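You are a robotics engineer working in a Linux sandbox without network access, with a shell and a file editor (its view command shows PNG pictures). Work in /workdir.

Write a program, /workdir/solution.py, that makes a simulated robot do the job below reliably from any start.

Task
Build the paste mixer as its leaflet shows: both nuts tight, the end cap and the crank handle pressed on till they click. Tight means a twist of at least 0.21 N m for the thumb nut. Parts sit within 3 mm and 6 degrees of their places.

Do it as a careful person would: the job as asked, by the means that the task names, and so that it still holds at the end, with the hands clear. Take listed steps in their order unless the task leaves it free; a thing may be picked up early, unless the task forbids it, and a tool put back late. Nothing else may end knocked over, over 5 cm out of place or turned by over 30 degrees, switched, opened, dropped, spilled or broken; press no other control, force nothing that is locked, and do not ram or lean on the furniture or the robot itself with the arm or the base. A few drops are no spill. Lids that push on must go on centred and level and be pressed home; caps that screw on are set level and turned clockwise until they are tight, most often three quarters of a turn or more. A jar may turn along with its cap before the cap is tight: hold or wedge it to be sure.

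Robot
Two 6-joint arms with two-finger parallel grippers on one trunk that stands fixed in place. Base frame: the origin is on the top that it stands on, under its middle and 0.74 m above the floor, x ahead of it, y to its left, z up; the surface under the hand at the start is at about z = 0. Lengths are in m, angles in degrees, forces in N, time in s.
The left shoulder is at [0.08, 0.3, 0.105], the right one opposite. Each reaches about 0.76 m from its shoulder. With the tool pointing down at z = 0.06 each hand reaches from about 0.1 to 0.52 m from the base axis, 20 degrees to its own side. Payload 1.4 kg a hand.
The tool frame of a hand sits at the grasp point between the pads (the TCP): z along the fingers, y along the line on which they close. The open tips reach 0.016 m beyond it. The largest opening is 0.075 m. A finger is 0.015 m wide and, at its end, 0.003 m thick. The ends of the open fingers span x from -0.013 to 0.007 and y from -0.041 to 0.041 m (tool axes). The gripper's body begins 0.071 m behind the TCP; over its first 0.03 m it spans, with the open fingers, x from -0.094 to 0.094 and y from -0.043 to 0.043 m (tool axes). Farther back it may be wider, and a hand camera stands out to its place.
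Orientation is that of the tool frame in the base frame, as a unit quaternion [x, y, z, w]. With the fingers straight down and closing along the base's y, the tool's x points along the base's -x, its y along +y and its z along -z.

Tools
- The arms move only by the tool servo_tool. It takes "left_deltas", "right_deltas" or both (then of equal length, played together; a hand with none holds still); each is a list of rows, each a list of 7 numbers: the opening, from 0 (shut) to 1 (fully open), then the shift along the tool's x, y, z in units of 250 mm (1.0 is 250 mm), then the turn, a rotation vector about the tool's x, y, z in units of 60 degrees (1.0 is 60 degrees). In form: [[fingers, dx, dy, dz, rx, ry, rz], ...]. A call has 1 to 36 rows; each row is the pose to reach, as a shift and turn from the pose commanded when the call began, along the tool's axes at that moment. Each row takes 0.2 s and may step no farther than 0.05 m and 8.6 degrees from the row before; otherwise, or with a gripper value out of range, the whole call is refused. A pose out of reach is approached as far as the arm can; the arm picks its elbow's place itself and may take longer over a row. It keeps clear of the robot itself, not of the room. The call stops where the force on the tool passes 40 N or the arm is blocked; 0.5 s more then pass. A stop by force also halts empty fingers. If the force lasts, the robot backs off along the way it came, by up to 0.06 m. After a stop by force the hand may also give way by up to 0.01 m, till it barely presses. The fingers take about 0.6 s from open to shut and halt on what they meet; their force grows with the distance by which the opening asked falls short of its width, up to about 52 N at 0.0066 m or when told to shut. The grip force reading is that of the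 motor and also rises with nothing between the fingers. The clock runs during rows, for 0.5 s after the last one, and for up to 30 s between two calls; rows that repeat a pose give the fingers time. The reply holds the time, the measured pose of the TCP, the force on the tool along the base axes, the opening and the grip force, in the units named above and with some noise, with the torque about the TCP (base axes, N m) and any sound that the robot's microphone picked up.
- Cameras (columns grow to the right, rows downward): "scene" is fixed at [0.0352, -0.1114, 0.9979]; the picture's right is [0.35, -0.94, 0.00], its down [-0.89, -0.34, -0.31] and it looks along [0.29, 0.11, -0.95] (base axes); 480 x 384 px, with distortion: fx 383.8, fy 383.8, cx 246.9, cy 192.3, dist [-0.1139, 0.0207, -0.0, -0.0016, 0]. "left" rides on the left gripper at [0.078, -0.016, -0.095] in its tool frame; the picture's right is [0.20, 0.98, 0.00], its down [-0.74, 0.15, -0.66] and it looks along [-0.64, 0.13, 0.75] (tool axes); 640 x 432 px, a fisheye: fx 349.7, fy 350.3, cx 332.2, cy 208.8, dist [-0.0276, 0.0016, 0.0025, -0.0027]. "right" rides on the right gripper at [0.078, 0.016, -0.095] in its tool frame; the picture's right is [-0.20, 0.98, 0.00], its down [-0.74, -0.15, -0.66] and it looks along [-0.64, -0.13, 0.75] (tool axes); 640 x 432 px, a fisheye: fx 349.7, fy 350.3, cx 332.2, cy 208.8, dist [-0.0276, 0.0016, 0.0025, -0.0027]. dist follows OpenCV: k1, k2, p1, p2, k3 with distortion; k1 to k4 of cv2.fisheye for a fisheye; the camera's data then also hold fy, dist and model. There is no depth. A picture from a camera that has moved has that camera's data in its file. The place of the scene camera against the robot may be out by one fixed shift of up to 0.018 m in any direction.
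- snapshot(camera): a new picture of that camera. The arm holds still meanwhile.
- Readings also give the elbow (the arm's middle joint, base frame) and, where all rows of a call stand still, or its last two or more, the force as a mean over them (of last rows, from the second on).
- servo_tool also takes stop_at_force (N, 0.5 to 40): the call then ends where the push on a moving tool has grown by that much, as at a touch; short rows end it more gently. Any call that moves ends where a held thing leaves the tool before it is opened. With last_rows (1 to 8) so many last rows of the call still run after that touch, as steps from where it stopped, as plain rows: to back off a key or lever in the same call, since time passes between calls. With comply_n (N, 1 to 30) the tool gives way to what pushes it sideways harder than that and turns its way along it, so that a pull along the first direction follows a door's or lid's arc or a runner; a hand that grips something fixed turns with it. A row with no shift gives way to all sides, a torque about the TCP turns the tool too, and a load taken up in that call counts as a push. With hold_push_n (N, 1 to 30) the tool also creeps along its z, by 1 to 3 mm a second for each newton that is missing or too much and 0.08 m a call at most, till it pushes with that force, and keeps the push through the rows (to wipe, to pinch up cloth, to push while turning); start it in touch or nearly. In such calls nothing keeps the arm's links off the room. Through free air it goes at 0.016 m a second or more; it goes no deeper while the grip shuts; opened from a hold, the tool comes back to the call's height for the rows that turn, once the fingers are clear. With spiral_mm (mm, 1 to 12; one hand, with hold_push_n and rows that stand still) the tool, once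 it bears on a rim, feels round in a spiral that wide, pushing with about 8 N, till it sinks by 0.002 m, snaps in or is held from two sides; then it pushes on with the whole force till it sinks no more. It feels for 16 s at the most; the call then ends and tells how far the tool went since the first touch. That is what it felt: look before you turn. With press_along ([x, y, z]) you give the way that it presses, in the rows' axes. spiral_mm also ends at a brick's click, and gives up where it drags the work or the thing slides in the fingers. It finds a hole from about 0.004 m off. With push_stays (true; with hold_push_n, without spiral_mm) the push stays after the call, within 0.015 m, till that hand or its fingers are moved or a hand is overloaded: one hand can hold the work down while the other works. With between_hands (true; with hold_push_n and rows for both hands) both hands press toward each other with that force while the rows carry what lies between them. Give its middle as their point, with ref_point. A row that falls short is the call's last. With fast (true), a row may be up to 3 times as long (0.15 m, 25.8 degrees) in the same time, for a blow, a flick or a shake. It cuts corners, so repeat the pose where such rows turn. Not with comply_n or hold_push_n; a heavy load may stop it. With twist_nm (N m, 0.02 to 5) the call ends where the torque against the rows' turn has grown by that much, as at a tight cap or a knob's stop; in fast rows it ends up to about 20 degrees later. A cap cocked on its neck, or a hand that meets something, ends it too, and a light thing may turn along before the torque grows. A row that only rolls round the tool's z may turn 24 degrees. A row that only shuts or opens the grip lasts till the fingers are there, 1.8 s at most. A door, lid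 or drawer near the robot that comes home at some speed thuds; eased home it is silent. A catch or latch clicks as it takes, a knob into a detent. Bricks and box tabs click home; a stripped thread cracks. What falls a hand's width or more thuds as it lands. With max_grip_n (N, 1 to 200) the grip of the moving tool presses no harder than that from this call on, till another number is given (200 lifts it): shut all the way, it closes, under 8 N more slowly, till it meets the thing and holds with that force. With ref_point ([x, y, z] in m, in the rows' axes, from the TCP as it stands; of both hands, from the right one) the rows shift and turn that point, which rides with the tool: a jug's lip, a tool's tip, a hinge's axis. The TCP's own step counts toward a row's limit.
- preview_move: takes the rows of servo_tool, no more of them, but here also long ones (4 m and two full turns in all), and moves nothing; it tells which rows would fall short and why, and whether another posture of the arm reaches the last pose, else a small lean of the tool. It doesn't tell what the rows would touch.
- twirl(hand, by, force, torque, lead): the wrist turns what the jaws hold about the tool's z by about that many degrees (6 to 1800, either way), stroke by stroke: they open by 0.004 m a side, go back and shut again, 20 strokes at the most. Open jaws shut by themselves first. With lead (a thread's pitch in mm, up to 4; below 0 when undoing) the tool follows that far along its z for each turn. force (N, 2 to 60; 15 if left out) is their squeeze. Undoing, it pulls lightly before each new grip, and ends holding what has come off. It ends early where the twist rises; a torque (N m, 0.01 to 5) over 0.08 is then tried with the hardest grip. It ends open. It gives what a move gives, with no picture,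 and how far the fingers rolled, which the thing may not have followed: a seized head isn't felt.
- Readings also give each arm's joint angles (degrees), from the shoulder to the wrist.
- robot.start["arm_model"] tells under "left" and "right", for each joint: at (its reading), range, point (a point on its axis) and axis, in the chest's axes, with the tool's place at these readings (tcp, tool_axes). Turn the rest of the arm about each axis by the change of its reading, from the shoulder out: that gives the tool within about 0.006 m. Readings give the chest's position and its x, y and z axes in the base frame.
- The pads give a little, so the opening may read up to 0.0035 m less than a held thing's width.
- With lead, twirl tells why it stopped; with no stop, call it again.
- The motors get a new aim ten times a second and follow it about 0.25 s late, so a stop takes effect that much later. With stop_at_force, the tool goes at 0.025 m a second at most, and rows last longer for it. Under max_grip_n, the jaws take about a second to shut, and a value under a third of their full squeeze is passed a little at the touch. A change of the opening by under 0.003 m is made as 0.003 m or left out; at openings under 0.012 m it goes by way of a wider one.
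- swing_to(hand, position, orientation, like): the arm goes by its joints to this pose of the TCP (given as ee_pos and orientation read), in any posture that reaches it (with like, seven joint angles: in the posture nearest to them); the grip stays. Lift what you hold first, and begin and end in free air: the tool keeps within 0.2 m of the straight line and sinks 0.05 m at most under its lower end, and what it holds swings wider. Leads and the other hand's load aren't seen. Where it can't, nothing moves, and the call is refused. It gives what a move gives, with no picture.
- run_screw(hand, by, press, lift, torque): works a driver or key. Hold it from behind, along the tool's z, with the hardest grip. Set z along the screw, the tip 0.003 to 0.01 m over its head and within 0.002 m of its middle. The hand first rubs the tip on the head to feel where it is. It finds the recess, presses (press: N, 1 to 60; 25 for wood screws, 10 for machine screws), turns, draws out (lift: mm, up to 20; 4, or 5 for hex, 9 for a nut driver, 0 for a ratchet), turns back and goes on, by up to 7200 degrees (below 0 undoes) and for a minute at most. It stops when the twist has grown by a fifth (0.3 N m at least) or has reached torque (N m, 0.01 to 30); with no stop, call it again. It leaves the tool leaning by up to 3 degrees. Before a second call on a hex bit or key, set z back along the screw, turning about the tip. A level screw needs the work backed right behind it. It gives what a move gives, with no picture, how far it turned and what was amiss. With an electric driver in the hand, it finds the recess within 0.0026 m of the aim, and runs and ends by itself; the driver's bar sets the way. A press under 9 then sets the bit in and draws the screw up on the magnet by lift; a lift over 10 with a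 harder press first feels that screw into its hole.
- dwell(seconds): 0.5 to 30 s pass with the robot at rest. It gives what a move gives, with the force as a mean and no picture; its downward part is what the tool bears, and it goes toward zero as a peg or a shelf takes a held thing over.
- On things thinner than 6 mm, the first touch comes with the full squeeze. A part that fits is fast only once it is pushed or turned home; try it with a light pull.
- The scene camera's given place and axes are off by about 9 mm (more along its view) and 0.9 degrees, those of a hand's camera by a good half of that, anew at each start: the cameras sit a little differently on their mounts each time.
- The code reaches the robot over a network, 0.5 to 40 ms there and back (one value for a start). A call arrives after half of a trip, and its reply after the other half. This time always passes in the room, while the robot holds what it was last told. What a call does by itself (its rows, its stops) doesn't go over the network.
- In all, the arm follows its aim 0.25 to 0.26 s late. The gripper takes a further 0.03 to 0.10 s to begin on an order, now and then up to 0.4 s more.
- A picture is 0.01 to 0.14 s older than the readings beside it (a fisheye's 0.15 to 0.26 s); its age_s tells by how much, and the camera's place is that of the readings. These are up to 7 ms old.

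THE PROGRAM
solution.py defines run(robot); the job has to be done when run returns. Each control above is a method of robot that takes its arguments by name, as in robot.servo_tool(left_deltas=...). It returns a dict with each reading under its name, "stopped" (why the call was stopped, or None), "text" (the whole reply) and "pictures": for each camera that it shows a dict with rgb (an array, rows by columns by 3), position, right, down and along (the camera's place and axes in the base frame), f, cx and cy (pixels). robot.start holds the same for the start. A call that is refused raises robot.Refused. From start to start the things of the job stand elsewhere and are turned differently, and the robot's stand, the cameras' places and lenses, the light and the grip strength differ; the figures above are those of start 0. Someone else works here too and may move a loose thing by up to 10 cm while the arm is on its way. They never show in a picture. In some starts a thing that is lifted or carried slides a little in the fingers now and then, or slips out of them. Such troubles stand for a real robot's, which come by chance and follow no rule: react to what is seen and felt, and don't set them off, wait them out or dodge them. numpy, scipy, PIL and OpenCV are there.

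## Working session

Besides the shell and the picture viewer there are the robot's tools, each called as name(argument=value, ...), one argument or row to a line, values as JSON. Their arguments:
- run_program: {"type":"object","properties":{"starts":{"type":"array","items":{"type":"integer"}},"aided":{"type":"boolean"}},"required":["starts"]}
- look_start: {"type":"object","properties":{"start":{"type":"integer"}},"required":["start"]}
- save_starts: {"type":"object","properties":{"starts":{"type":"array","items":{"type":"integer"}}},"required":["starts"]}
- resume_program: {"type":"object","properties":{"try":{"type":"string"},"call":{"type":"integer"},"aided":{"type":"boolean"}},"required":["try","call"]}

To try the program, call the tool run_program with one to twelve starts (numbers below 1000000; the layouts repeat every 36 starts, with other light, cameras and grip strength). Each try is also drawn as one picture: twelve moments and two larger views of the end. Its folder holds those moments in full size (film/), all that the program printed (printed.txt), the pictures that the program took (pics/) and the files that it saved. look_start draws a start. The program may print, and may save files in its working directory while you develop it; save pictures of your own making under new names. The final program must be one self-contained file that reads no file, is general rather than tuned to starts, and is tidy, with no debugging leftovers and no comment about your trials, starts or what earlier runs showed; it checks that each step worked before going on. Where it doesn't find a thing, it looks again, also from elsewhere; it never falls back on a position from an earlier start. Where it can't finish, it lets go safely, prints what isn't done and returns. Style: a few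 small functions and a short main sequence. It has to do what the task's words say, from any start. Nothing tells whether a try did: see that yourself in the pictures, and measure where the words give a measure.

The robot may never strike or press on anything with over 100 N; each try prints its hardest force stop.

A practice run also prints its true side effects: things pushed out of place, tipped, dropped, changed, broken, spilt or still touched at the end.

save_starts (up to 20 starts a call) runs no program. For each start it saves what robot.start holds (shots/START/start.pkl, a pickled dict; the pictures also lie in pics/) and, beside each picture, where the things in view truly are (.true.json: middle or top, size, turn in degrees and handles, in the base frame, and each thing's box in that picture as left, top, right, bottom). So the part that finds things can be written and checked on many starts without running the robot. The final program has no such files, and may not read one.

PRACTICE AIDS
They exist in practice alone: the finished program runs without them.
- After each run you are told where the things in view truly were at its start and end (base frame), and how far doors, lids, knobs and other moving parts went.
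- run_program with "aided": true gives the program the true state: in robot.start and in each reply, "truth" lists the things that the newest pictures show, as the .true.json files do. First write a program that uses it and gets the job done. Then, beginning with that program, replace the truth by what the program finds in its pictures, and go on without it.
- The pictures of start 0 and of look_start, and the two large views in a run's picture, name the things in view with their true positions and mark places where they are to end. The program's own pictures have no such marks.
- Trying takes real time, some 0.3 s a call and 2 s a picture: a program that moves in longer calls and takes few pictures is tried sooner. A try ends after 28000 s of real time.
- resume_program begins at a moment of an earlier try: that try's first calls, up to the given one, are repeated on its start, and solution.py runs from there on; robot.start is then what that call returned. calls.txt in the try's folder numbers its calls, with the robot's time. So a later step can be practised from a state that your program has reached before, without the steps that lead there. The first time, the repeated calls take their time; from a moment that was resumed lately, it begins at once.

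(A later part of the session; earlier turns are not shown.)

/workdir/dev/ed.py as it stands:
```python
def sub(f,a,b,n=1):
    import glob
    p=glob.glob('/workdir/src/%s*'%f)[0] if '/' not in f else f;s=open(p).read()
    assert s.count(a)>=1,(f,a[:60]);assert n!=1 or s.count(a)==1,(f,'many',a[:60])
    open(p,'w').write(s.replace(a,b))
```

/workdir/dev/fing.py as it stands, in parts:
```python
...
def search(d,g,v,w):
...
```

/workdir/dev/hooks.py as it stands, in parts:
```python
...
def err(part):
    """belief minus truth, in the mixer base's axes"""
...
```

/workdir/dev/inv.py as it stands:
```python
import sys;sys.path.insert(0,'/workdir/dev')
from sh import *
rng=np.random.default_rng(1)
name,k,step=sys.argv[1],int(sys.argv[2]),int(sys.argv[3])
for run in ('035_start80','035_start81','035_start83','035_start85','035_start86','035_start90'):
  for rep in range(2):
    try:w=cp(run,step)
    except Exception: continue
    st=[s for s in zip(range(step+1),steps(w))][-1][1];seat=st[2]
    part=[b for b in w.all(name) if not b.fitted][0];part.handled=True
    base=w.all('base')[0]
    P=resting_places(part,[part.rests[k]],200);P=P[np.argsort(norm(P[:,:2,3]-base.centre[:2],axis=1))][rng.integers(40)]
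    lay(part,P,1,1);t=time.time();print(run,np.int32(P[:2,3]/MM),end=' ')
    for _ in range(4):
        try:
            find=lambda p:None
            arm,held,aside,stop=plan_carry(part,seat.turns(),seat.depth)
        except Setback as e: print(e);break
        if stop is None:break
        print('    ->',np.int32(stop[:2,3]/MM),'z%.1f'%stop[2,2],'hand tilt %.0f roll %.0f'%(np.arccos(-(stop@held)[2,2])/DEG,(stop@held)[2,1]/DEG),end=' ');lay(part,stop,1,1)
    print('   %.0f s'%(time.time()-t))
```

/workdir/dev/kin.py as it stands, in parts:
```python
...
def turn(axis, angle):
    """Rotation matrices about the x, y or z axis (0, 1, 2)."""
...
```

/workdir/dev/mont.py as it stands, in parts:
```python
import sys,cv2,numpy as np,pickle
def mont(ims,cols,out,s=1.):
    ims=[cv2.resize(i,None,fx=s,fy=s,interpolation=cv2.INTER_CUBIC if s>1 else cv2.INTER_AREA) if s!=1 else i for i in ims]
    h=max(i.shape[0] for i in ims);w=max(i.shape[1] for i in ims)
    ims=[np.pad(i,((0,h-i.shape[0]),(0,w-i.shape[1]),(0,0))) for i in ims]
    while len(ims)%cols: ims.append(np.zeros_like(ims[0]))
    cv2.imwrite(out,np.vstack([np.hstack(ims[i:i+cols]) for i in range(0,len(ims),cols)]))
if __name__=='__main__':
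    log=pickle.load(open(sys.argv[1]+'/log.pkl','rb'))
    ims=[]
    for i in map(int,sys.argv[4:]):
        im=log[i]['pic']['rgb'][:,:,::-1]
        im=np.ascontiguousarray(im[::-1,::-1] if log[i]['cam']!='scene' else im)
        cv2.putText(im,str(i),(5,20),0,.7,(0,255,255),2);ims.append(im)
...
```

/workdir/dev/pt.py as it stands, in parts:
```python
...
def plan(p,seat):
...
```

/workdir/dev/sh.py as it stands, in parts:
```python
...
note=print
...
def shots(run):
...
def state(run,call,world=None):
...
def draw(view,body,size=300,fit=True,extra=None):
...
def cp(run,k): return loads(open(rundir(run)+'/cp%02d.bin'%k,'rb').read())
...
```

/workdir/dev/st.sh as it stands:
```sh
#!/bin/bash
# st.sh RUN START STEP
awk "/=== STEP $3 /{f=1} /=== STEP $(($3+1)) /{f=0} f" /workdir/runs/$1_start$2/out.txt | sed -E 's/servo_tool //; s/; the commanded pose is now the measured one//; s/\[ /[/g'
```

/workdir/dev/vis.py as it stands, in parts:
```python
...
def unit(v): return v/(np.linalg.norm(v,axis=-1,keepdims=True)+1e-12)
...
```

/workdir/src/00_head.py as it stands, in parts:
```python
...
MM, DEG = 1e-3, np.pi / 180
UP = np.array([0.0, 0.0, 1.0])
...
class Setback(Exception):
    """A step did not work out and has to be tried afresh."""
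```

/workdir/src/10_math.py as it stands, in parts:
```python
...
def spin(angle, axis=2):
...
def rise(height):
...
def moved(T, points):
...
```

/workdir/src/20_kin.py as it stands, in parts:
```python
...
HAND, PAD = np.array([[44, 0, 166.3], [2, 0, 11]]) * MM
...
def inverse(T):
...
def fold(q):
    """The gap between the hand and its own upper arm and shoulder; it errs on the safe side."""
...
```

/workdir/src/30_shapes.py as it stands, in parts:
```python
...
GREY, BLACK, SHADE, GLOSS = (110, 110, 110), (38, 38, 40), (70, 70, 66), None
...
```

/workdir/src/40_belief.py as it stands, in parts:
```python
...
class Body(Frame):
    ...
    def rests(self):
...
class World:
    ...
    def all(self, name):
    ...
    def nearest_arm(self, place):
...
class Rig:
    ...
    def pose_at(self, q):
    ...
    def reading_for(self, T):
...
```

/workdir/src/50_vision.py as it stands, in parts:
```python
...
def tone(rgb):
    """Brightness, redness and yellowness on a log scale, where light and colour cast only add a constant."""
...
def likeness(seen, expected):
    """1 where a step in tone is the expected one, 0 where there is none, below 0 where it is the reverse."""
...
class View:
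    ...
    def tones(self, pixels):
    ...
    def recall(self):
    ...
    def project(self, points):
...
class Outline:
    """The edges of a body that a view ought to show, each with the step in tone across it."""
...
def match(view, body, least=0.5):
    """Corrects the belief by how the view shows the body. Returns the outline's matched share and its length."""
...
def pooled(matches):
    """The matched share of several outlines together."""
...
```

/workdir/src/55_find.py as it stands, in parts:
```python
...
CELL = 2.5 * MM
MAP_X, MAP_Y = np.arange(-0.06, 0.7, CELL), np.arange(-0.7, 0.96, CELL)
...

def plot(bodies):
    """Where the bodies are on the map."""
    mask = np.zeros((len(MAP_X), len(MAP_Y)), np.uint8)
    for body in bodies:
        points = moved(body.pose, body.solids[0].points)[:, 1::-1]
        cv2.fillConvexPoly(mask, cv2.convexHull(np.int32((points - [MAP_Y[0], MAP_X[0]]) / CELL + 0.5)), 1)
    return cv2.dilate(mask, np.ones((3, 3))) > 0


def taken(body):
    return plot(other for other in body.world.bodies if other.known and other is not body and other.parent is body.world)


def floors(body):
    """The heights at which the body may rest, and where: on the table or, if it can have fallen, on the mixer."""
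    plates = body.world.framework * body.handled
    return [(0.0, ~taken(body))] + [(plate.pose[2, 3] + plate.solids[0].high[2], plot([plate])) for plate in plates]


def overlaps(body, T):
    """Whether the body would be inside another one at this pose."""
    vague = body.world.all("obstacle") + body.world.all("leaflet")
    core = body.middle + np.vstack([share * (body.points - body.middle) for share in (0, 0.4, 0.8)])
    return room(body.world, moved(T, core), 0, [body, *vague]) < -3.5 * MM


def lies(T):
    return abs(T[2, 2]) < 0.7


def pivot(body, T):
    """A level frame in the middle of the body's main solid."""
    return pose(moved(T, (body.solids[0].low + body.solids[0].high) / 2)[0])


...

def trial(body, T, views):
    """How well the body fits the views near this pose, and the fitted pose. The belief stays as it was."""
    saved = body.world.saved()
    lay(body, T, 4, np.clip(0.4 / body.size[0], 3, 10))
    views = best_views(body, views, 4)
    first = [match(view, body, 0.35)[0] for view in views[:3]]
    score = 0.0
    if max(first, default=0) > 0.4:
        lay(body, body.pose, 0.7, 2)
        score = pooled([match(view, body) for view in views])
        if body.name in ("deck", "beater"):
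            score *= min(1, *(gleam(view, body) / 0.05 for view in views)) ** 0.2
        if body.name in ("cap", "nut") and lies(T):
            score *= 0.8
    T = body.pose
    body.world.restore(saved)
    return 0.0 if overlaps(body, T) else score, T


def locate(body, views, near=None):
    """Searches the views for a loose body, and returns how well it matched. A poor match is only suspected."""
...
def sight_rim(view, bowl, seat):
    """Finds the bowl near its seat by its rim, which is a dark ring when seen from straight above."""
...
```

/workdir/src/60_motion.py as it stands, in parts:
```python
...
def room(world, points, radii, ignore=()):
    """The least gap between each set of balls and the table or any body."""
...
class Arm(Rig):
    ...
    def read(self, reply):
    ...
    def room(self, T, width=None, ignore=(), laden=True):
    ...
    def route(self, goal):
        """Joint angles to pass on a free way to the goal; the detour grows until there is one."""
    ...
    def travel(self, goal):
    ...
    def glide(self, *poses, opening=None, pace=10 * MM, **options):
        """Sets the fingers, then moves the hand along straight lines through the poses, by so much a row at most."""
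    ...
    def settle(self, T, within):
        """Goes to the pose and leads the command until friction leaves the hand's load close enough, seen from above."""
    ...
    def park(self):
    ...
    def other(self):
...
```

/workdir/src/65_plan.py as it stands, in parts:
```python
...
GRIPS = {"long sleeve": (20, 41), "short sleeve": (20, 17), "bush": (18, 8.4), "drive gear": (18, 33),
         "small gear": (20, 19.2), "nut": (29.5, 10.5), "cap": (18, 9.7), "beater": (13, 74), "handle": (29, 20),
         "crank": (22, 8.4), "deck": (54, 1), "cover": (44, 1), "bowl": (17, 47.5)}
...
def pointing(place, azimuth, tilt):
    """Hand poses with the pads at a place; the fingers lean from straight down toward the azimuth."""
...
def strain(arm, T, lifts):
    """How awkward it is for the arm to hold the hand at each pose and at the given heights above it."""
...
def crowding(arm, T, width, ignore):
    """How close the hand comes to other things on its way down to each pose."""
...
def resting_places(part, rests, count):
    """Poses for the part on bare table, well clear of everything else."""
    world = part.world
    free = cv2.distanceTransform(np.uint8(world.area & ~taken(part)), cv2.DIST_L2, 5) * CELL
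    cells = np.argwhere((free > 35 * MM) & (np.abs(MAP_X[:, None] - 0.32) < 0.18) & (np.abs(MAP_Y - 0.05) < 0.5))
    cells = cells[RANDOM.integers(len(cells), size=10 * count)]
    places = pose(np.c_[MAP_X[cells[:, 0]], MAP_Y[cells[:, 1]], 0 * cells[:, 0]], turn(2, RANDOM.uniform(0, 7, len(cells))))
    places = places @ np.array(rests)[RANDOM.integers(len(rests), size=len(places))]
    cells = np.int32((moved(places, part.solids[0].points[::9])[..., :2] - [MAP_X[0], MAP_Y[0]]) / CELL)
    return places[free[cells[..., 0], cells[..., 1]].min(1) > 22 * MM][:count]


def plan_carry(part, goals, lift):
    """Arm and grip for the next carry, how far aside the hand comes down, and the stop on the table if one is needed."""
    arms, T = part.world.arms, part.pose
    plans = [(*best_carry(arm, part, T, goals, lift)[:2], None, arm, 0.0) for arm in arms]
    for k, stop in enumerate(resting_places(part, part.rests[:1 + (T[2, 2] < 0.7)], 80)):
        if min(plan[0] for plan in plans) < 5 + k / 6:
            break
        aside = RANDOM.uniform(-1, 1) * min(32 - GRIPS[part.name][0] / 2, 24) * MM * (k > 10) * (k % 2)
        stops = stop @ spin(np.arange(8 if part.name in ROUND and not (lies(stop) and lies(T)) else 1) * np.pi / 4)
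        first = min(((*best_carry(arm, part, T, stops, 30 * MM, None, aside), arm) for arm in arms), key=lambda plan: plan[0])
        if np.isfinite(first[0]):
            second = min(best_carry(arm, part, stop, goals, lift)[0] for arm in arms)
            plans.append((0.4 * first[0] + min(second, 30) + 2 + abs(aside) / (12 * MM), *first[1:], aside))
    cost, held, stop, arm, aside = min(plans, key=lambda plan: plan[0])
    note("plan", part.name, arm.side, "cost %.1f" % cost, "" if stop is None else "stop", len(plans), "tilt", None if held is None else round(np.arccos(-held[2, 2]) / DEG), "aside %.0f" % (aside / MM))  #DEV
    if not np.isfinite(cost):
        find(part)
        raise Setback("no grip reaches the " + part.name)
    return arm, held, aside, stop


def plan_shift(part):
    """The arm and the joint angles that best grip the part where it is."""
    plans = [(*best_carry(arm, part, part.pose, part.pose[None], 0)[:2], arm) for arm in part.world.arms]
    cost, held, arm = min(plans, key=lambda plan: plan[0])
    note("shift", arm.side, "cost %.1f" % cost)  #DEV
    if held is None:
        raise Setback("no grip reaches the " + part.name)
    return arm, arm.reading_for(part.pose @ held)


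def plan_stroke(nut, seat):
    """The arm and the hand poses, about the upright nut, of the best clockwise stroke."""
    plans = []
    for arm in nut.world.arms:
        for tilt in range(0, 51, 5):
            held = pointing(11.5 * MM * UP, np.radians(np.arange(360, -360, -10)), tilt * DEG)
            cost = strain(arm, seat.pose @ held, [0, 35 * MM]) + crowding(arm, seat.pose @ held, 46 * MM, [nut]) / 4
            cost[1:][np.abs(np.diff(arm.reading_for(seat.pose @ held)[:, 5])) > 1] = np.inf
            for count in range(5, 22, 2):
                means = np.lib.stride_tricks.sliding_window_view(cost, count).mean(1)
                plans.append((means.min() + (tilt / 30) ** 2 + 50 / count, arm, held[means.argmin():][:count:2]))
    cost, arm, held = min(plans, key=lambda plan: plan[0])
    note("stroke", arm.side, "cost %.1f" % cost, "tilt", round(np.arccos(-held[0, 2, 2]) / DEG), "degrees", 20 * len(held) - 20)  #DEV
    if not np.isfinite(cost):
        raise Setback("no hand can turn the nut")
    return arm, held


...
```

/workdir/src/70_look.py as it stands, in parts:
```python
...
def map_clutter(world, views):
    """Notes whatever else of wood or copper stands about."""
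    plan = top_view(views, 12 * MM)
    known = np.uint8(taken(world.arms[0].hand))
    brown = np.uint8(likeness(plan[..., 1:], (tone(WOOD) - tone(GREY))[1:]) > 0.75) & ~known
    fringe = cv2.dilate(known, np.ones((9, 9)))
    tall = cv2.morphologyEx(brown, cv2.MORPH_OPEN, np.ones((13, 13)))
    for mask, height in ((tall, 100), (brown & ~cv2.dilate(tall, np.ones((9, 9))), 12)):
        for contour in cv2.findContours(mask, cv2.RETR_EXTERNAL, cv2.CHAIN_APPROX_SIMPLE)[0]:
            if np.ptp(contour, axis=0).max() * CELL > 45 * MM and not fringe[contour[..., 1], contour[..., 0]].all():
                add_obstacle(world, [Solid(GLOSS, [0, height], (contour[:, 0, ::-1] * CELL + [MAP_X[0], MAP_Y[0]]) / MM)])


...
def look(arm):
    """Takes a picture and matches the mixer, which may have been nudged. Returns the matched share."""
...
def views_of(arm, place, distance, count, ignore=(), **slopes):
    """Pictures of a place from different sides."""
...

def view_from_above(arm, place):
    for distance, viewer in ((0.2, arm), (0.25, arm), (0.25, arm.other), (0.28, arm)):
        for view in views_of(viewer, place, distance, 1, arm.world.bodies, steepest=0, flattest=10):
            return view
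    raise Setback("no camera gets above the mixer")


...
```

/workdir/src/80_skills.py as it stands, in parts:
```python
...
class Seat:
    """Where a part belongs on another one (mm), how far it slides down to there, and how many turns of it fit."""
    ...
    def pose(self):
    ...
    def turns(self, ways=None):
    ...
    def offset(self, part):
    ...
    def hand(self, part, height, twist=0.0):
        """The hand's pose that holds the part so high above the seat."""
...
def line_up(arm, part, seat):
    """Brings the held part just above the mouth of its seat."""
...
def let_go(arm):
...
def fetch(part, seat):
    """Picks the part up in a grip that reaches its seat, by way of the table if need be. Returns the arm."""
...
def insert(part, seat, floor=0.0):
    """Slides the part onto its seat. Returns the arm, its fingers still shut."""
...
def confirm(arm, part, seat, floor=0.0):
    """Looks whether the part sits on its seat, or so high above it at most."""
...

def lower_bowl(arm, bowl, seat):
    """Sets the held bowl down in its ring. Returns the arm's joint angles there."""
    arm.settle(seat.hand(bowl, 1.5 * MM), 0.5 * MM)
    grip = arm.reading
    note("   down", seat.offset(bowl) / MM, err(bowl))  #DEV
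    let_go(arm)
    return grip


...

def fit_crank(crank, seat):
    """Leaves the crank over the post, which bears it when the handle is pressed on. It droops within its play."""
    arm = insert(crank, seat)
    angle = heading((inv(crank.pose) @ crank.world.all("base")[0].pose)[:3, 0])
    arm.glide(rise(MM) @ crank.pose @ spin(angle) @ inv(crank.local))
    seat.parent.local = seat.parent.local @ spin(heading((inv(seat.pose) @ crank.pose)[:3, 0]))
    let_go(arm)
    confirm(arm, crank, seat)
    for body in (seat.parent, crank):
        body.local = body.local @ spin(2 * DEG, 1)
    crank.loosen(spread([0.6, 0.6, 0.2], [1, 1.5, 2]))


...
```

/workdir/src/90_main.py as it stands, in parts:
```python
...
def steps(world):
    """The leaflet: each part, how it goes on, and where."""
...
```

```bash
cd /workdir && for s in 80 86 87; do dev/st.sh 036 $s 2 | grep -E "RIM|BOWL|down|shift" | sed -E 's/BOWL (\[[^]]*\]).*/B\1/; s/tilt [0-9]+\//t/; s/\| err//' | tr '\n' ' ' | sed -E 's/(\[[0-9]+\] RIM)/\n\1/g' | cut -c1-330; echo; done; python3 dev/pl.py 036 80:285-312 | cut -c1-110
```

```text
[252] down [0.3 1.7 2.7]  [2. 1.2 0.7] t4 [254] B[2. 3.] 
[259] RIM left [-3.2 0.2 0. ]  [0.3 -0.2 0. ] t0 [259] shift left cost 0.4 [266] B[0. 0.] [267] B[-2. 0.] [268] B[-3. 2.] [270] B[-3. 0.] [272] B[-3. -1.] [272] down [0.3 -1. -0.4]  [-1.2 2.1 -1.4] t2 [274] B[-2. 0.] 
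[277] RIM left [1.2 -2. 0. ]  [0.1 -0.4 -0. ] t0 [288] B[-2. -4.] [289] B[-2. -3.] [290] B[-2. -1.] [291] B[-2. -2.] [292] B[-1. -2.] [294] down [0.5 -0.8 0.4]  [-3. -0.8 -1.6] t2 [295] B[-1. -3.] 
[300] RIM left [2.8 0.3 0. ]  [-0.5 -0.2 -0. ] t0 [308] B[-1. -4.] [310] B[-3. 0.] [311] B[-3. 1.] [312] down [-0.1 -4.1 -1. ]  [-1. -0.2 -2. ] t1 [313] B[-4. 1.] [314] B[-4. 2.] 
[318] RIM left [0.5 -4.7 0. ]  [0.1 -0.4 0. ] t0 [326] B[-3. 0.] [327] B[-1. 0.] [328] B[0. 0.] [330] B[1. -1.] [333] down [-0. -1.1 0.2]  [-1.5 -1.8 0.2] t1 [334] B[1. 0.] 
[339] RIM left [0. 0.5 0. ]  [0.2 -0.6 -0. ] t0 

[248] B[-2. -1.] [250] down [-0. -0.2 1.5]  [-0.9 1.9 0.5] t1 
[257] RIM left [1.8 -0.2 0. ]  [0.3 0.7 -0. ] t0 [257] shift left cost 0.4 [263] B[-3. -3.] [264] B[-3. -2.] [266] B[-4. 0.] [270] B[-2. -1.] [275] down [-0.7 -0.3 1.2]  [-0.6 1.3 -0.8] t2 [276] B[-3. 0.] [277] B[-2. 0.] 
[280] RIM left [1.7 -1.2 0. ]  [0.6 -0.1 0. ] t0 [285] B[-2. -1.] [286] B[-3. 0.] [291] down [0.2 0.4 1.3]  [-1.7 0.4 -2.7] t1 
[296] RIM left [2. -2. 0.]  [0.3 0.2 0. ] t0 [302] B[0. 0.] [303] B[1. 2.] [304] B[1. 3.] [305] B[1. 1.] [311] down [0. -0.3 1.8]  [0.4 -4.3 -0.2] t1 [312] B[2. 1.] 
[316] RIM left [-2. 1.2 0. ]  [0.3 0.2 0. ] t0 [321] B[3. 2.] [322] B[0. 2.] [323] B[-1. 3.] [325] down [0.1 -3.2 -0.9]  [1.1 -1.4 -1.9] t0 [326] B[-2. 1.] [327] B[-3. 1.] 
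[330] RIM left [0.7 -2.3 0. ]  [0.2 0.8 0. ] t0 [336] B[-1. 1.] [337] B[-2. 3.] [338] B[-1. 2.] [346] B[1. 3.] [348] down [0. -0.4 1.3]  [2.6 -1.6 -0.7] t1 [349] B[-1. 3.] 
[353] RIM left [-1. -2. 0.]  [1. -0. 0.] t0 [361] B[1. 1.] [363] B[1. 0.] [369] down [0.1 0.3 1.8]  [0. -1.8 -0.2] t1 [370] B[0. 0.] 
[374] RIM left [0.3 1.3 0. ]  [1.1 0.7 0. ] t0 

[267] down [-0.5 -0.1 0.7]  [-2.2 1.5 -1.3] t1 [268] B[-3. -2.] 
[275] RIM left [3.2 0.3 -0. ]  [0.1 0.5 0. ] t0 [275] shift left cost 0.4 [280] B[-4. -3.] [281] B[-4. -2.] [282] B[-5. -1.] [283] B[-5. 0.] [285] B[-4. -1.] [285] down [1.4 -1.6 0.1]  [-1.2 2.2 -0.9] t2 [286] B[-5. -1.] [287] B[-4. 0.] 
[290] RIM left [3. -2.3 0. ]  [-0.1 0.3 0. ] t0 [296] B[-4. -2.] [297] B[-4. -1.] [298] B[-4. -2.] [299] B[-3. -1.] [300] B[-2. -1.] [301] down [1.6 -1.3 0.4]  [-1.1 0.2 -0.6] t1 [302] B[-4. -1.] 
[306] RIM left [3.2 -1.3 0. ]  [-0.1 0.6 0. ] t0 [313] B[-3. -3.] [314] B[-2. -1.] [315] B[-2. 0.] [317] B[-1. -1.] [320] B[0. 0.] [320] down [0.3 -0.3 0.1]  [-0.2 -0.4 0.1] t1 
[325] RIM left [0.7 0.5 0. ]  [0.8 -0.4 0. ] t0 

80:285-312
285 l [-56 16 102 45 -10 19] lag [ 0.3 -0.4 0.2 -0.1 0.1 0.2] 2.0mm z58 F [-0.3 -1.3 0. ] fold 131 
288 l [-55 16 102 45 -9 19] lag [ 0.1 -0.4 0.3 -0.1 -0.3 0.1] 2.2mm z58 F [ 0.8 -1.7 1.2] fold 131 
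289 l [-55 16 102 45 -9 19] lag [ 0.2 -0. -0.6 0.3 -0.5 0.5] 5.0mm z58 F [-1. 1.4 -1.1] fold 131 
290 l [-55 16 102 46 -9 19] lag [ 0.1 0. -0.9 0.1 -0.7 0.5] 6.9mm z58 F [-1.2 0.3 -1. ] fold 130 
291 l [-55 16 102 46 -9 19] lag [ 0.2 -0.1 -0.5 -0.3 -0.8 0.4] 6.2mm z58 F [-2.9 2.7 -1.9] fold 131 
292 l [-55 16 101 46 -9 20] lag [ 0.1 -0. -0.5 -0.4 -0.8 0.4] 6.1mm z59 F [-2.5 4.1 -1.6] fold 132 
293 l [-55 17 101 45 -9 19] lag [ 0.1 -0.1 -0.5 -0.4 -0.9 0.5] 6.5mm z59 F [-0.4 -1.7 -0.1] fold 132 
294 l [-55 17 101 45 -9 19] lag [ 0.1 -0.1 -0.5 -0.4 -1.1 0.4] 7.0mm z59 F [-0.1 0.7 -1.3] fold 132 
295 l [-55 17 101 46 -9 19] lag [ 0.1 -0.1 0.1 -0.2 -0.2 0.2] 1.7mm z58 F [ 1. -0.7 1.3] fold 132 
296 l [-55 15 96 53 -9 19] lag [ 0.1 0.1 -0.6 0.3 0. -0.1] 3.0mm z90 F [-0.2 2. -1.9] fold 137 
297 l [-56 15 94 55 -9 19] lag [ 0.2 0. -0.6 0.2 0.2 0.2] 3.4mm z98 F [-0.5 1. -2.5] fold 138 
298 l [-60 31 71 82 -21 67] lag [-0. 0.2 -0. -0. -0.2 0.1] 0.8mm z125 F [ 2.1 -1. -0.1] fold 178 
301 l [-56 16 95 54 -9 19] lag [ 0.4 -0.5 0.4 -0.5 0.2 0.2] 2.6mm z92 F [ 0.7 -1.1 0.5] fold 140 
302 l [-55 16 101 46 -9 19] lag [ 0.1 0.1 0.4 -0.4 0.2 0.1] 2.4mm z61 F [-0.2 -0.3 0.2] fold 133 
303 l [-55 17 101 45 -9 19] lag [ 0.3 0. 0.1 -0.2 0.4 0.2] 1.2mm z58 F [ 0.7 -0.7 1.2] fold 132 
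304 l [-55 17 101 45 -9 19] lag [ 0.4 0. 0.1 -0.2 0.5 0.3] 1.3mm z58 F [0.6 0.5 0.2] fold 132 
305 l [-55 17 102 45 -9 19] lag [ 0.4 0. -0.1 -0.1 0.5 0.3] 1.4mm z58 F [-1.6 0.2 -0.3] fold 132 
308 l [-55 16 102 45 -9 19] lag [ 0.2 0.1 -0.4 0.4 0.2 0.3] 1.7mm z57 F [-0.1 -1.5 -0.4] fold 132 
309 l [-55 16 102 45 -9 19] lag [ 0.4 -0.3 -0.3 0.8 0. 0.6] 4.4mm z57 F [ 0.4 -2.1 -0.7] fold 131 
310 l [-55 16 102 46 -9 20] lag [ 0.3 -0.2 -0.7 0.5 -0.2 0.2] 5.9mm z57 F [ 0.1 -1.8 -1.1] fold 130 
311 l [-55 16 102 46 -9 20] lag [ 0.4 -0.3 -0.9 0.2 -0.5 0.4] 8.2mm z58 F [ 1. -0.2 -1.6] fold 129 
312 l [-55 16 102 46 -9 19] lag [ 0.3 -0.2 -0.6 -0.1 -0.5 0.5] 7.0mm z58 F [ 1.3 -0.1 -1. ] fold 129 
```

```bash
cd /workdir && cat > dev/ff.py <<'E'
"""ff.py RUN start:call ... : redo a look_for that ended at this call, draw the result"""
import sys;sys.path.insert(0,'/workdir/dev')
from sh import *
import re
ims=[]
for a in sys.argv[2:]:
    s,c=a.split(':');r='/workdir/runs/%s_start%s'%(sys.argv[1],s);c=int(c)
    m=re.search(r'\[%d\] locate ([a-z ]+) [\d.]+ \(array\(\[(.*)\]\), (\w+)'%c,open(r+'/out.txt').read());p=np.array(eval(m[2]))*MM
    cs=[k for k in shots(r) if k<=c][-3:];w,_=state(r,cs[-1]);views=[state(r,k,w)[1] for k in cs]
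    part=[b for b in w.all(m[1]) if b.handled and not b.fitted][0]
    locate(part,views,p)
    for v in views: ims.append(draw(v,part,200));print(a,Outline(v,part).length,norm(v.recall()[:3,3]-part.centre))
mont(ims,6,'/workdir/view/m.png')
E
python3 dev/ff.py 036 81:794 81:804 81:972 81:916 81:953 81:1120 | cut -c1-100
```

```text
locate nut 0.72 (array([295.64, 143.95,  30.84]), True)
81:794 2.8303109749424147 0.2465377990687402
81:794 103.15466847979195 0.30588074259063
81:794 0.0 0.1741935315656633
locate nut 0.8 (array([415.03, -10.97,   0.  ]), False)
81:804 0.0 0.3509915288436854
81:804 50.20721997845096 0.29858408585240603
81:804 0.0 0.35597092462377683
locate nut 0.86 (array([375.34, -29.63,  -0.  ]), False)
81:972 33.8003034330008 0.44680717177770635
81:972 0.0 0.394057023940133
81:972 0.0 0.428463527775699
locate nut 0.78 (array([436.19, 266.79,  14.63]), True)
81:916 23.830097673794043 0.29602427367944745
81:916 0.0 0.3288739491775776
81:916 0.0 0.23403460311107632
locate nut 0.8 (array([ 483.81, -172.91,    0.  ]), False)
81:953 0.0 0.2874143307470336
81:953 26.657050906620665 0.23220068925377868
81:953 0.0 0.16435309595880407
locate nut 0.7 (array([295.13, 144.79,  30.62]), True)
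81:1120 28.408317724270997 0.2594159056516404
81:1120 140.27400133346424 0.25966147042958676
81:1120 74.09326430845546 0.31239584991266833
```

View /workdir/view/m.png

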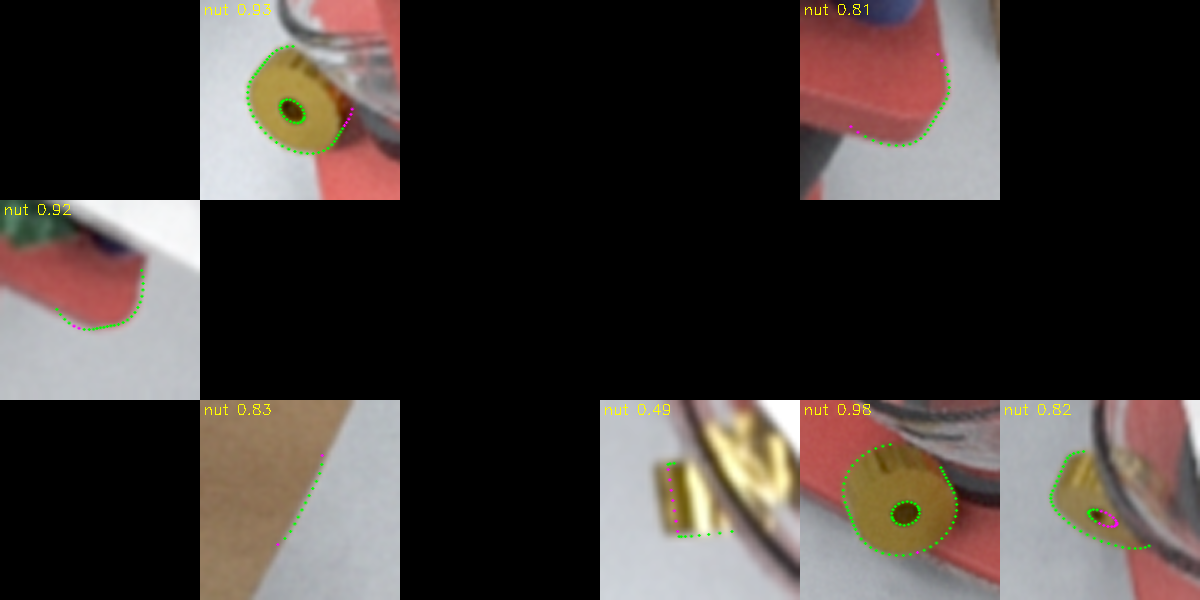

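```bash
cd /workdir && dev/st.sh 036 82 16 | grep -vE " rub |parent" | cut -c1-135 | head -48; dev/st.sh 036 92 7 | cut -c1-120 | head -6; dev/st.sh 036 92 9 | cut -c1-140 | head -14;  dev/st.sh 036 86 9 | cut -c1-140 | head -10
```

```text
[1036] === STEP 16 cap t 1179 real 1693 cpu 92
[1036] plan cap right cost 2.3 2 tilt 12 aside 0
[1040] seen 1.00
[1043] seen 0.98
[1048] gripped cap width 16.7 off [0.3 -0. -2.1] | -
[1051] held 0.63 [-0.9 -0.2 -0.7 -0.2 -0.3 0.1] w 16.7 mixer 1.00 | -
[1053] !! None [('heard', 'thud')]
[1056] !! TESTDROP cap at [-20.3 -135.3 111. ]
[1056] SETBACK slip
[1065] locate cap 1.0 (array([205.3, -116.5, 0. ]), False)
[1074] locate cap 0.79 (array([203.9, -116.7, 14. ]), False)
[1074] FOUND cap True [-71. -149.2 7.1] | -
[1074] plan cap left cost inf 2 tilt None aside 0
[1083] locate cap 0.98 (array([204.8, -116.6, 0. ]), False)
[1092] locate cap 0.92 (array([204.2, -116.9, 14. ]), False)
[1092] FOUND cap True [-70.9 -149. 7.1] | -
[1092] SETBACK no grip reaches the cap
[1093] plan cap left cost 38.4 stop 3 tilt 130 aside 0
[1098] seen 0.78
[1101] seen 0.64
[1107] gripped cap width 16.7 off [-0.6 -0. -0.4] | -
[1110] held 0.76 [0.6 0.1 0.2 0.3 0. -0.4] w 16.7 mixer 0.80 | -
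[1120] plan cap left cost 20.4 2 tilt 108 aside 0
[1126] seen 0.87
[1129] seen 0.81
[1135] gripped cap width 16.7 off [-0.5 -0.7 -0.1] | -
[1138] held 0.87 [0.6 0.1 -0.9 -0.1 0.7 -0.3] w 16.7 mixer 1.00 | -
[1142] held 0.71 [0.2 -0.1 -0.2 -0. 0.5 -0.1] w 16.7 mixer 0.66 | -
[1142] jolt drive gear 0.25 -> 0.87
[1148] held 0.61 [0.1 0. -0.4 0.1 0.1 0.2] w 16.7 mixer 0.69 | -
[1155] lined up [-0.3 -1.1 10.2]
[1156] sunk [0.1 -1.1 9.2] twist 0 [0.5, -1.2, 1.0] | -
[1169] held 0.30 [0. -0. -0. -0. -0. -0.] w 16.7 mixer 0.72 | -
[1169] SETBACK the cap sits badly in the fingers
[1190] locate cap 0.77 (array([246.5, 15.5, 9. ]), True)
[1199] locate cap 0.69 (array([232.9, 21. , 9.7]), True)
[1199] FOUND cap True [-206.3 -117.5 10.1] | -
[1199] plan cap right cost 9.3 stop 14 tilt 76 aside -0
[1204] seen 1.00
[1207] seen 0.97
[1214] gripped cap width 16.7 off [0.1 -0. -1.6] | -
[1217] held 0.82 [0.2 0. 0.2 -0. 0. 0. ] w 16.7 mixer 1.00 | -
[1229] plan cap right cost 5.1 2 tilt 46 aside 0
[1233] seen 0.99
[1236] seen 0.89
[1242] gripped cap width 16.7 off [-0.4 0.5 -0.2] | -
[1245] held 0.92 [0.2 -0.1 -0.7 -0.2 -0.7 -0.2] w 16.7 mixer 0.93 | -
[1249] held 0.89 [0.4 0. -0.3 0. 0.1 -0. ] w 16.7 mixer 0.87 | -
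[458] === STEP 7 drive gear t 485 real 583 cpu 42
[458] plan drive gear left cost 0.3 2 tilt 11 aside 0
[458] SETBACK no free way for the arm
[458] plan drive gear left cost 0.6 2 tilt 14 aside 0
[458] SETBACK no free way for the arm
[458] plan drive gear left cost 0.7 2 tilt 6 aside 0
[532] === STEP 9 small gear t 566 real 668 cpu 58
[532] plan small gear right cost 0.8 2 tilt 27 aside 0
[536] seen 0.97
[536] square ['0.20', '0.17', '0.61'] CHANGED
[539] seen 0.94
[539] square ['0.61', '0.12', '0.17']
[545] gripped small gear width 18.4 off [-0.4 0.1 -0.4] | err [0.4 0.8 -1.8] tilt 0/0 dyaw -0
[548] held 0.50 [0. 0. -0. -0. -0. 0.] w 18.4 mixer 1.00 | err [0.2 1.2 -1.5] tilt 1/1 dyaw -0
[548] SETBACK the small gear cannot reach its place in this grip
[569] locate small gear 0.87 (array([419. , -198.2, 0. ]), False)
[578] locate small gear 0.96 (array([418.5, -197.7, 0. ]), False)
[578] FOUND small gear True [335.1 22.5 9.6] | err [-0.5 0.4 -0.4] tilt 0/0 dyaw 0
[578] plan small gear right cost 0.9 2 tilt 26 aside 0
[582] seen 1.05
[672] === STEP 9 small gear t 702 real 809 cpu 48
[672] plan small gear right cost 0.9 2 tilt 19 aside 0
[677] seen 0.57
[677] square ['0.22', '0.19', '0.53'] CHANGED
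[680] seen 0.61
[680] square ['0.57', '0.13', '0.13']
[685] gripped small gear width 18.3 off [-1.3 -0.7 0. ] | err [1.2 2.7 -1.5] tilt 0/0 dyaw 0
[688] held 0.17 [0. 0. -0. -0. 0. -0.] w 18.3 mixer 1.00 | err [2.3 2.7 -0.5] tilt 1/1 dyaw 0
[688] SETBACK the small gear cannot reach its place in this grip
[709] locate small gear 0.94 (array([453.1, -244.2, -0. ]), False)
```

```bash
cd /workdir && python3 dev/ff.py 036 82:1065 82:1074 82:1190 82:1199 | grep locate; cat > dev/nf.py <<'E'
import sys;sys.path.insert(0,'/workdir/dev')
from sh import *
w=cp('036_start92',7)
for a in w.arms:
    q=inverse(a.aim);g=np.radians([25, -40, 112, 84, 0, 0]) * a.mirror
    print(a.side,q/DEG,a.room(a.pose_at(q))/MM,a.room(a.pose_at(g))/MM,fold(q)/MM,a.hand.pose[:3,3]/MM,[a.route(g) is not None for _ in range(4)])
p=w.all('drive gear')[0];seat=[s for s in zip(range(8),steps(w))][-1][1][2]
for _ in range(3):
    a,held,_,_=plan_carry(p,seat.turns(),seat.depth);g=a.reading_for(rise(.04)@p.pose@held);print(p.centre/MM,g/DEG,a.room(a.pose_at(g))/MM,fold(g)/MM,[a.route(g) is not None for _ in range(4)])
E
python3 dev/nf.py
```

```text
locate cap 1.0 (array([ 205.26, -116.47,    0.  ]), False)
locate cap 0.78 (array([ 203.86, -116.73,   14.01]), False)
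locate cap 0.77 (array([246.46,  15.47,   9.04]), True)
locate cap 0.69 (array([232.87,  21.  ,   9.7 ]), True)
left [-62.73   4.47 109.16  65.26 -33.95  89.65] 20.0 20.0 154.2246097765365 [315.59 101.66 138.59] [True, True, True, True]
right [-25. -40. 112.  84.   0.   0.] 20.0 20.0 13.826949729373087 [ 176.97 -360.46  207.9 ] [True, True, True, True]
plan drive gear left cost 0.3  2 tilt 13 aside 0
[  52.15 -112.34   34.5 ] [-91.91  28.58  76.03  61.63   6.68  20.68] 6.578196449843747 159.32706501392136 [True, True, True, True]
plan drive gear left cost 0.3  2 tilt 18 aside 0
[  52.15 -112.34   34.5 ] [-91.01  23.49  83.9   54.12   9.43  23.42] 6.4635698020394825 175.83288576634862 [True, True, True, True]
plan drive gear left cost 0.3  2 tilt 9 aside 0
[  52.15 -112.34   34.5 ] [-92.42  32.57  69.9   67.27   5.16  19.28] 6.683094421093112 145.41651852441615 [True, True, True, True]
```

View /workdir/view/m.png

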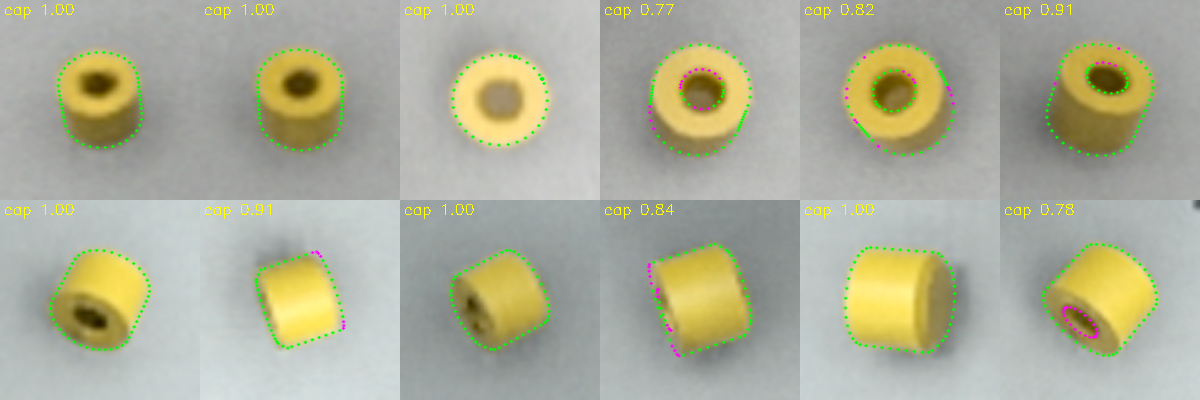

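```bash
cd /workdir && python3 - <<'E'
import sys;sys.path.insert(0,'/workdir/dev')
from ed import sub
# whole outlines on the map, rivals
s=open('/workdir/src/55_find.py').read()
a,b=s.index('def plot('),s.index('def lies(')
s=s[:a]+'''def plot(bodies):
    """Where the bodies are on the map."""
    mask = np.zeros((len(MAP_X), len(MAP_Y)), np.uint8)
    for body in bodies:
        points = moved(body.pose, np.vstack([body.solids[0].points, body.points]))[:, 1::-1]
        cv2.fillConvexPoly(mask, cv2.convexHull(np.int32((points - [MAP_Y[0], MAP_X[0]]) / CELL + 0.5)), 1)
    return cv2.dilate(mask, np.ones((3, 3))) > 0


def taken(world, ignore=()):
    return plot(body for body in world.bodies if body.known and body not in ignore and body.parent is world)


def yielding(body):
    """The body and the loose parts of other colours: it may be where they were, and is not mistaken for them."""
    contrast = lambda part: tone(part.solids[0].paint) - tone(GREY)
    loose = [part for part in body.world.bodies if part.name in GRIPS and not part.fitted]
    return [body] + [part for part in loose if body.handled and likeness(contrast(part), contrast(body)) < 0.4]


def floors(body):
    """The heights at which the body may rest, and where: on the table or, if it can have fallen, on the mixer."""
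    plates = [(plate.pose[2, 3] + plate.solids[0].high[2], plot([plate])) for plate in body.world.framework * body.handled]
    return [(0.0, ~taken(body.world, yielding(body)))] + plates


def overlaps(body, T):
    """Whether the body would be inside another one at this pose."""
    vague = body.world.all("obstacle") + body.world.all("leaflet")
    core = body.middle + np.vstack([share * (body.points - body.middle) for share in (0, 0.4, 0.8)])
    return room(body.world, moved(T, core), 0, vague + yielding(body)) < -3.5 * MM


'''+s[b:]
open('/workdir/src/55_find.py','w').write(s)
sub('70','taken(world.arms[0].hand)','taken(world)')
sub('65','~taken(part)','~taken(world, [part])')
sub('65','moved(places, part.solids[0].points[::9])','moved(places, part.points)')
sub('55','''        score = pooled([match(view, body) for view in views])
''','''        matches = np.array([match(view, body) for view in views])
        score = pooled(matches) * min(1, matches[:, 1].sum() / 120)
''')
sub('55','''        if body.name in ("cap", "nut") and lies(T):
            score *= 0.8
''','''        if body.name == "cap":
            score *= 0.84 ** (lies(T) + 2 * sum(hole_on_top(view, body) for view in views))
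''')
sub('55','''def trial(''','''def hole_on_top(view, cap):
    """Whether the view shows a hole where the cap should be closed."""
    top = inv(view.recall()) @ cap.pose @ rise(cap.size[2])
    rings = np.multiply.outer([1.5 * MM, 5.8 * MM], turn(2, np.arange(6.0))[..., 0])
    inner, outer = np.median(view.tones(view.project(moved(top, rings))), 1)
    return unit(top[:3, 3]) @ top[:3, 2] < -0.35 and norm(inner - outer) > 0.13


def trial(''')
sub('65','''    for k, stop in enumerate(resting_places(part, part.rests[:1 + (T[2, 2] < 0.7)], 80)):
''','''    rests = part.rests[:2] if lies(T) else part.rests[:1] if T[2, 2] > 0 else part.rests[1:]
    for k, stop in enumerate(resting_places(part, rests, 200)):
''')
# the bowl
s=open('/workdir/src/65_plan.py').read()
a,b=s.index('def plan_shift('),s.index('def plan_stroke(')
s=s[:a]+'''def plan_nudge(bowl, seat):
    """The arm and the hand pose with which the back of the shut fingers has best pushed the bowl to its seat."""
    rims = seat.pose @ spin(np.radians(np.arange(0, 360, 6))) @ pose([0, 60.3 * MM, 44 * MM])
    hands = rims[:, None, None] @ pointing(0 * UP, np.array([0, np.pi]), np.radians(np.arange(-20, 41, 15))[:, None])
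    hands = hands[unit((rims - seat.pose)[:, :2, 3]) @ unit((bowl.pose - seat.pose)[:2, 3]) > 0.3].reshape(-1, 4, 4)
    aslant = norm(unit(moved(inv(seat.pose) @ hands, PAD)[:, 0, :2]) - unit(seat.offset(bowl)[:2]), axis=1)
    plans = []
    for arm in bowl.world.arms:
        cost = strain(arm, hands, [0, 30 * MM]) + crowding(arm, hands, 0, [bowl]) + 10 * aslant**2
        plans.append((cost.min(), arm, hands[cost.argmin()]))
    cost, arm, T = min(plans, key=lambda plan: plan[0])
    note("nudge", arm.side, "cost %.1f" % cost, moved(inv(seat.pose) @ T, PAD)[0] / MM)  #DEV
    if not np.isfinite(cost):
        raise Setback("no hand can shift the bowl")
    return arm, T


'''+s[b:]
open('/workdir/src/65_plan.py','w').write(s)
s=open('/workdir/src/80_skills.py').read()
a,b=s.index('def lower_bowl'),s.index('def fit_crank')
s=s[:a]+'''def nudge(bowl, seat):
    """Pushes the bowl's rim in small steps, till the fingers are where the rim belongs."""
    arm, T = plan_nudge(bowl, seat)
    out, aim = unit((moved(T, PAD)[0] - seat.pose[:3, 3]) * [1, 1, 0]), norm(seat.offset(bowl)) + MM
    beside = pose((aim + 7 * MM) * out) @ T
    arm.other.park()
    arm.opening = 0
    arm.travel(arm.reading_for(rise(25 * MM) @ beside))
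    arm.settle(beside, 1.5 * MM)
    look(arm)
    while aim > -12 * MM:
        arm.glide(pose(aim * out) @ T, pace=2 * MM)
        short = (arm.pads - T @ pose(PAD))[:3, 3] @ out
        note("   push %.1f %.1f" % (aim / MM, short / MM))  #DEV
        if short < 0.3 * MM:
            break
        aim -= np.clip(0.7 * short, 0.6 * MM, 2 * MM)
    arm.glide(beside, rise(25 * MM) @ beside)
    arm.glide(opening=30 * MM)


def centre_bowl(bowl, seat, within=2.2 * MM):
    """The ring leaves the bowl too much play, so it is checked from above and nudged till it is in the middle."""
    for tries in range(8):
        sight_rim(view_from_above(bowl), bowl, seat)
        note("   RIM", seat.offset(bowl) / MM, err(bowl))  #DEV
        if norm(seat.offset(bowl)) < max(within, (1.2 + tries / 6) * MM):
            return
        nudge(bowl, seat)
    raise Setback("the bowl does not come to rest in the middle")


def fit_bowl(bowl, seat):
    arm = fetch(bowl, seat)
    line_up(arm, bowl, seat)
    arm.settle(seat.hand(bowl, 1.5 * MM), 0.5 * MM)
    let_go(arm)
    confirm(arm, bowl, seat)
    centre_bowl(bowl, seat, 1.3 * MM)


'''+s[b:]
open('/workdir/src/80_skills.py','w').write(s)
sub('70','''def view_from_above(arm, place):
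    for distance, viewer in ((0.2, arm), (0.25, arm), (0.25, arm.other), (0.28, arm)):
        for view in views_of(viewer, place, distance, 1, arm.world.bodies, steepest=0, flattest=10):
            return view
    raise Setback("no camera gets above the mixer")
''','''def view_from_above(body):
    arm = body.world.nearest_arm(body.centre)
    for distance, viewer in ((0.2, arm), (0.25, arm), (0.25, arm.other), (0.28, arm)):
        for view in views_of(viewer, body.centre, distance, 1, arm.world.bodies, steepest=0, flattest=10):
            return view
    raise Setback("no camera gets above the " + body.name)
''')
E
cat > dev/sh18.py <<'E'
import sys;sys.path.insert(0,'/workdir/dev')
from sh import *
for k,d in enumerate(sorted(glob.glob('/workdir/runs/031_start*'))[:8]):
  for st in (3,17):
    w=cp(d,st);bowl=w.all('bowl')[0];seat=Seat(w.all('base')[0],0,16,10);o=turn(2,k*np.pi/4)@[.004,0,0];bowl.local=seat.local@pose(o)
    print(o/MM,end=' ');plan_nudge(bowl,seat)
E
python3 dev/sh18.py; python3 dev/ff.py 036 82:1065 82:1074 82:1190 82:1199 81:794 81:804 81:972 81:916 81:953 81:1120 80:454| grep locate; cat dev/sv.py
```

```text
[4. 0. 0.] nudge left cost 0.2 [60.3  0.  44. ]
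[4. 0. 0.] nudge left cost 7.2 [ 44.81 -40.35  44.  ]
[2.83 2.83 0.  ] nudge right cost 0.1 [44.81 40.35 44.  ]
[2.83 2.83 0.  ] nudge left cost 2.0 [24.53 55.09 44.  ]
[0. 4. 0.] nudge left cost 0.2 [-0.  60.3 44. ]
[0. 4. 0.] nudge left cost 0.4 [-0.  60.3 44. ]
[-2.83  2.83  0.  ] nudge left cost 0.1 [-44.81  40.35  44.  ]
[-2.83  2.83  0.  ] nudge left cost 0.5 [-40.35  44.81  44.  ]
[-4.  0.  0.] nudge left cost 0.3 [-60.3   0.   44. ]
[-4.  0.  0.] nudge left cost 6.3 [-44.81 -40.35  44.  ]
[-2.83 -2.83  0.  ] nudge right cost 0.1 [-40.35 -44.81  44.  ]
[-2.83 -2.83  0.  ] nudge right cost 0.4 [-35.44 -48.78  44.  ]
[-0. -4.  0.] nudge left cost 0.1 [ -0.  -60.3  44. ]
[-0. -4.  0.] nudge right cost 0.2 [ -0.  -60.3  44. ]
[ 2.83 -2.83  0.  ] nudge left cost 0.1 [ 40.35 -44.81  44.  ]
[ 2.83 -2.83  0.  ] nudge left cost 0.4 [ 35.44 -48.78  44.  ]
locate cap 0.98 (array([ 204.85, -116.94,   14.  ]), False)
locate cap 0.78 (array([ 203.86, -116.73,   14.01]), False)
locate cap 0.73 (array([234.57,  21.22,   9.09]), True)
locate cap 0.72 (array([232.87,  21.  ,   9.7 ]), True)
locate nut 0.79 (array([295.63, 143.96,  30.84]), True)
locate nut 0.77 (array([295.55, 145.27,  30.85]), True)
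locate nut 0.47 (array([289.1 , 130.87,  30.66]), True)
locate nut 0.72 (array([295.8 , 146.17,  30.82]), True)
locate nut 0.3 (array([ 477.16, -166.41,   14.75]), True)
locate nut 0.87 (array([295.13, 144.8 ,  30.62]), True)
locate beater 0.88 (array([ 233.4 , -323.81,    7.96]), True)
"""offline surveys: sv.py starts... ; compares with the run's own result"""
import sys,json,re;sys.path.insert(0,'/workdir/dev')
from sh import *
import sh
def rdir(s): return sorted(d for d in glob.glob('/workdir/runs/*_start%s'%s) if os.path.exists(d+'/cp00.bin') and os.path.exists(d+'/shots.pkl'))[-1] if '_' not in s else '/workdir/runs/'+s
def load(run):
    w=World()
    class R: start=pickle.load(open('/workdir/shots/0/start.pkl','rb'))
    A={k:Arm(w,R,k) for k in('left','right')}
    for n in SHAPES:
        for k in range(1+(n in PAIRS)):Body(w,n,SHAPES[n])
    def view(side,reading,width,pic):
        a=A[side];a.reading,a.width=reading,width;a.assume(reading,width);return View(a,pic)
    end=int(re.search(r'\[(\d+)\] === STEP 0',open(run+'/out.txt').read())[1]);L=[]
    mid=int(re.search(r'\[(\d+)\] base',open(run+'/out.txt').read())[1])
    for k,(c,side,meta,blob,f) in enumerate(shots(run).values()):
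        if c<=end:
            a=next(a for a in loads(blob).arms if a.side==side);L.append(('finger' if k<6 else 'survey' if c<=mid else 'more',side,a.reading,a.width,dict(meta,rgb=cv2.imread(f)[:,:,::-1])))
    for l in L:
        if l[0]=='finger':
            v=view(*l[1:]);[match(v,f) for f in v.arm.fingers]
    return w,[view(*l[1:]) for l in L if l[0]=='survey'],[view(*l[1:]) for l in L if l[0]=='more']
def analyse(run):
    w,V,M=load(run);calls=[V,[],M]
    sh.sweep=lambda arm,earlier=():calls.pop(0)
    sh.sight_fingers=lambda arm:None
    survey(w);return w,V+M
if __name__=='__main__':
    for s in sys.argv[1:]:
        run=rdir(s);log=[];sh.note=lambda *a:log.append(a);t=time.time();w,V=analyse(run);ref=cp(run,0);diff=[]
        for b in w.bodies:
            if b.name in SHAPES:
                r=min(ref.all(b.name),key=lambda r:norm(r.centre-b.centre))
                if not b.known or norm(r.centre-b.centre)>.004 or lies(b.pose)!=lies(r.pose):diff.append((b.name,b.known,np.int32(b.centre/MM),lies(b.pose),'was',np.int32(r.centre/MM),lies(r.pose)))
        print(s,'%.0fs'%(time.time()-t),[(a[1],a[2]) for a in log[:-4] if a[0]=='locate' and a[2]<.8],[a[2] for a in log[-4:]],diff,flush=True);sh._S.clear()
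```

```bash
cd /workdir && sed -i "s/for run in (.*/for run in ('036_start82','036_start83','036_start85','036_start91'):/" dev/inv.py && timeout 560 python3 dev/inv.py cap 2 16
```

```text
(no output)
```

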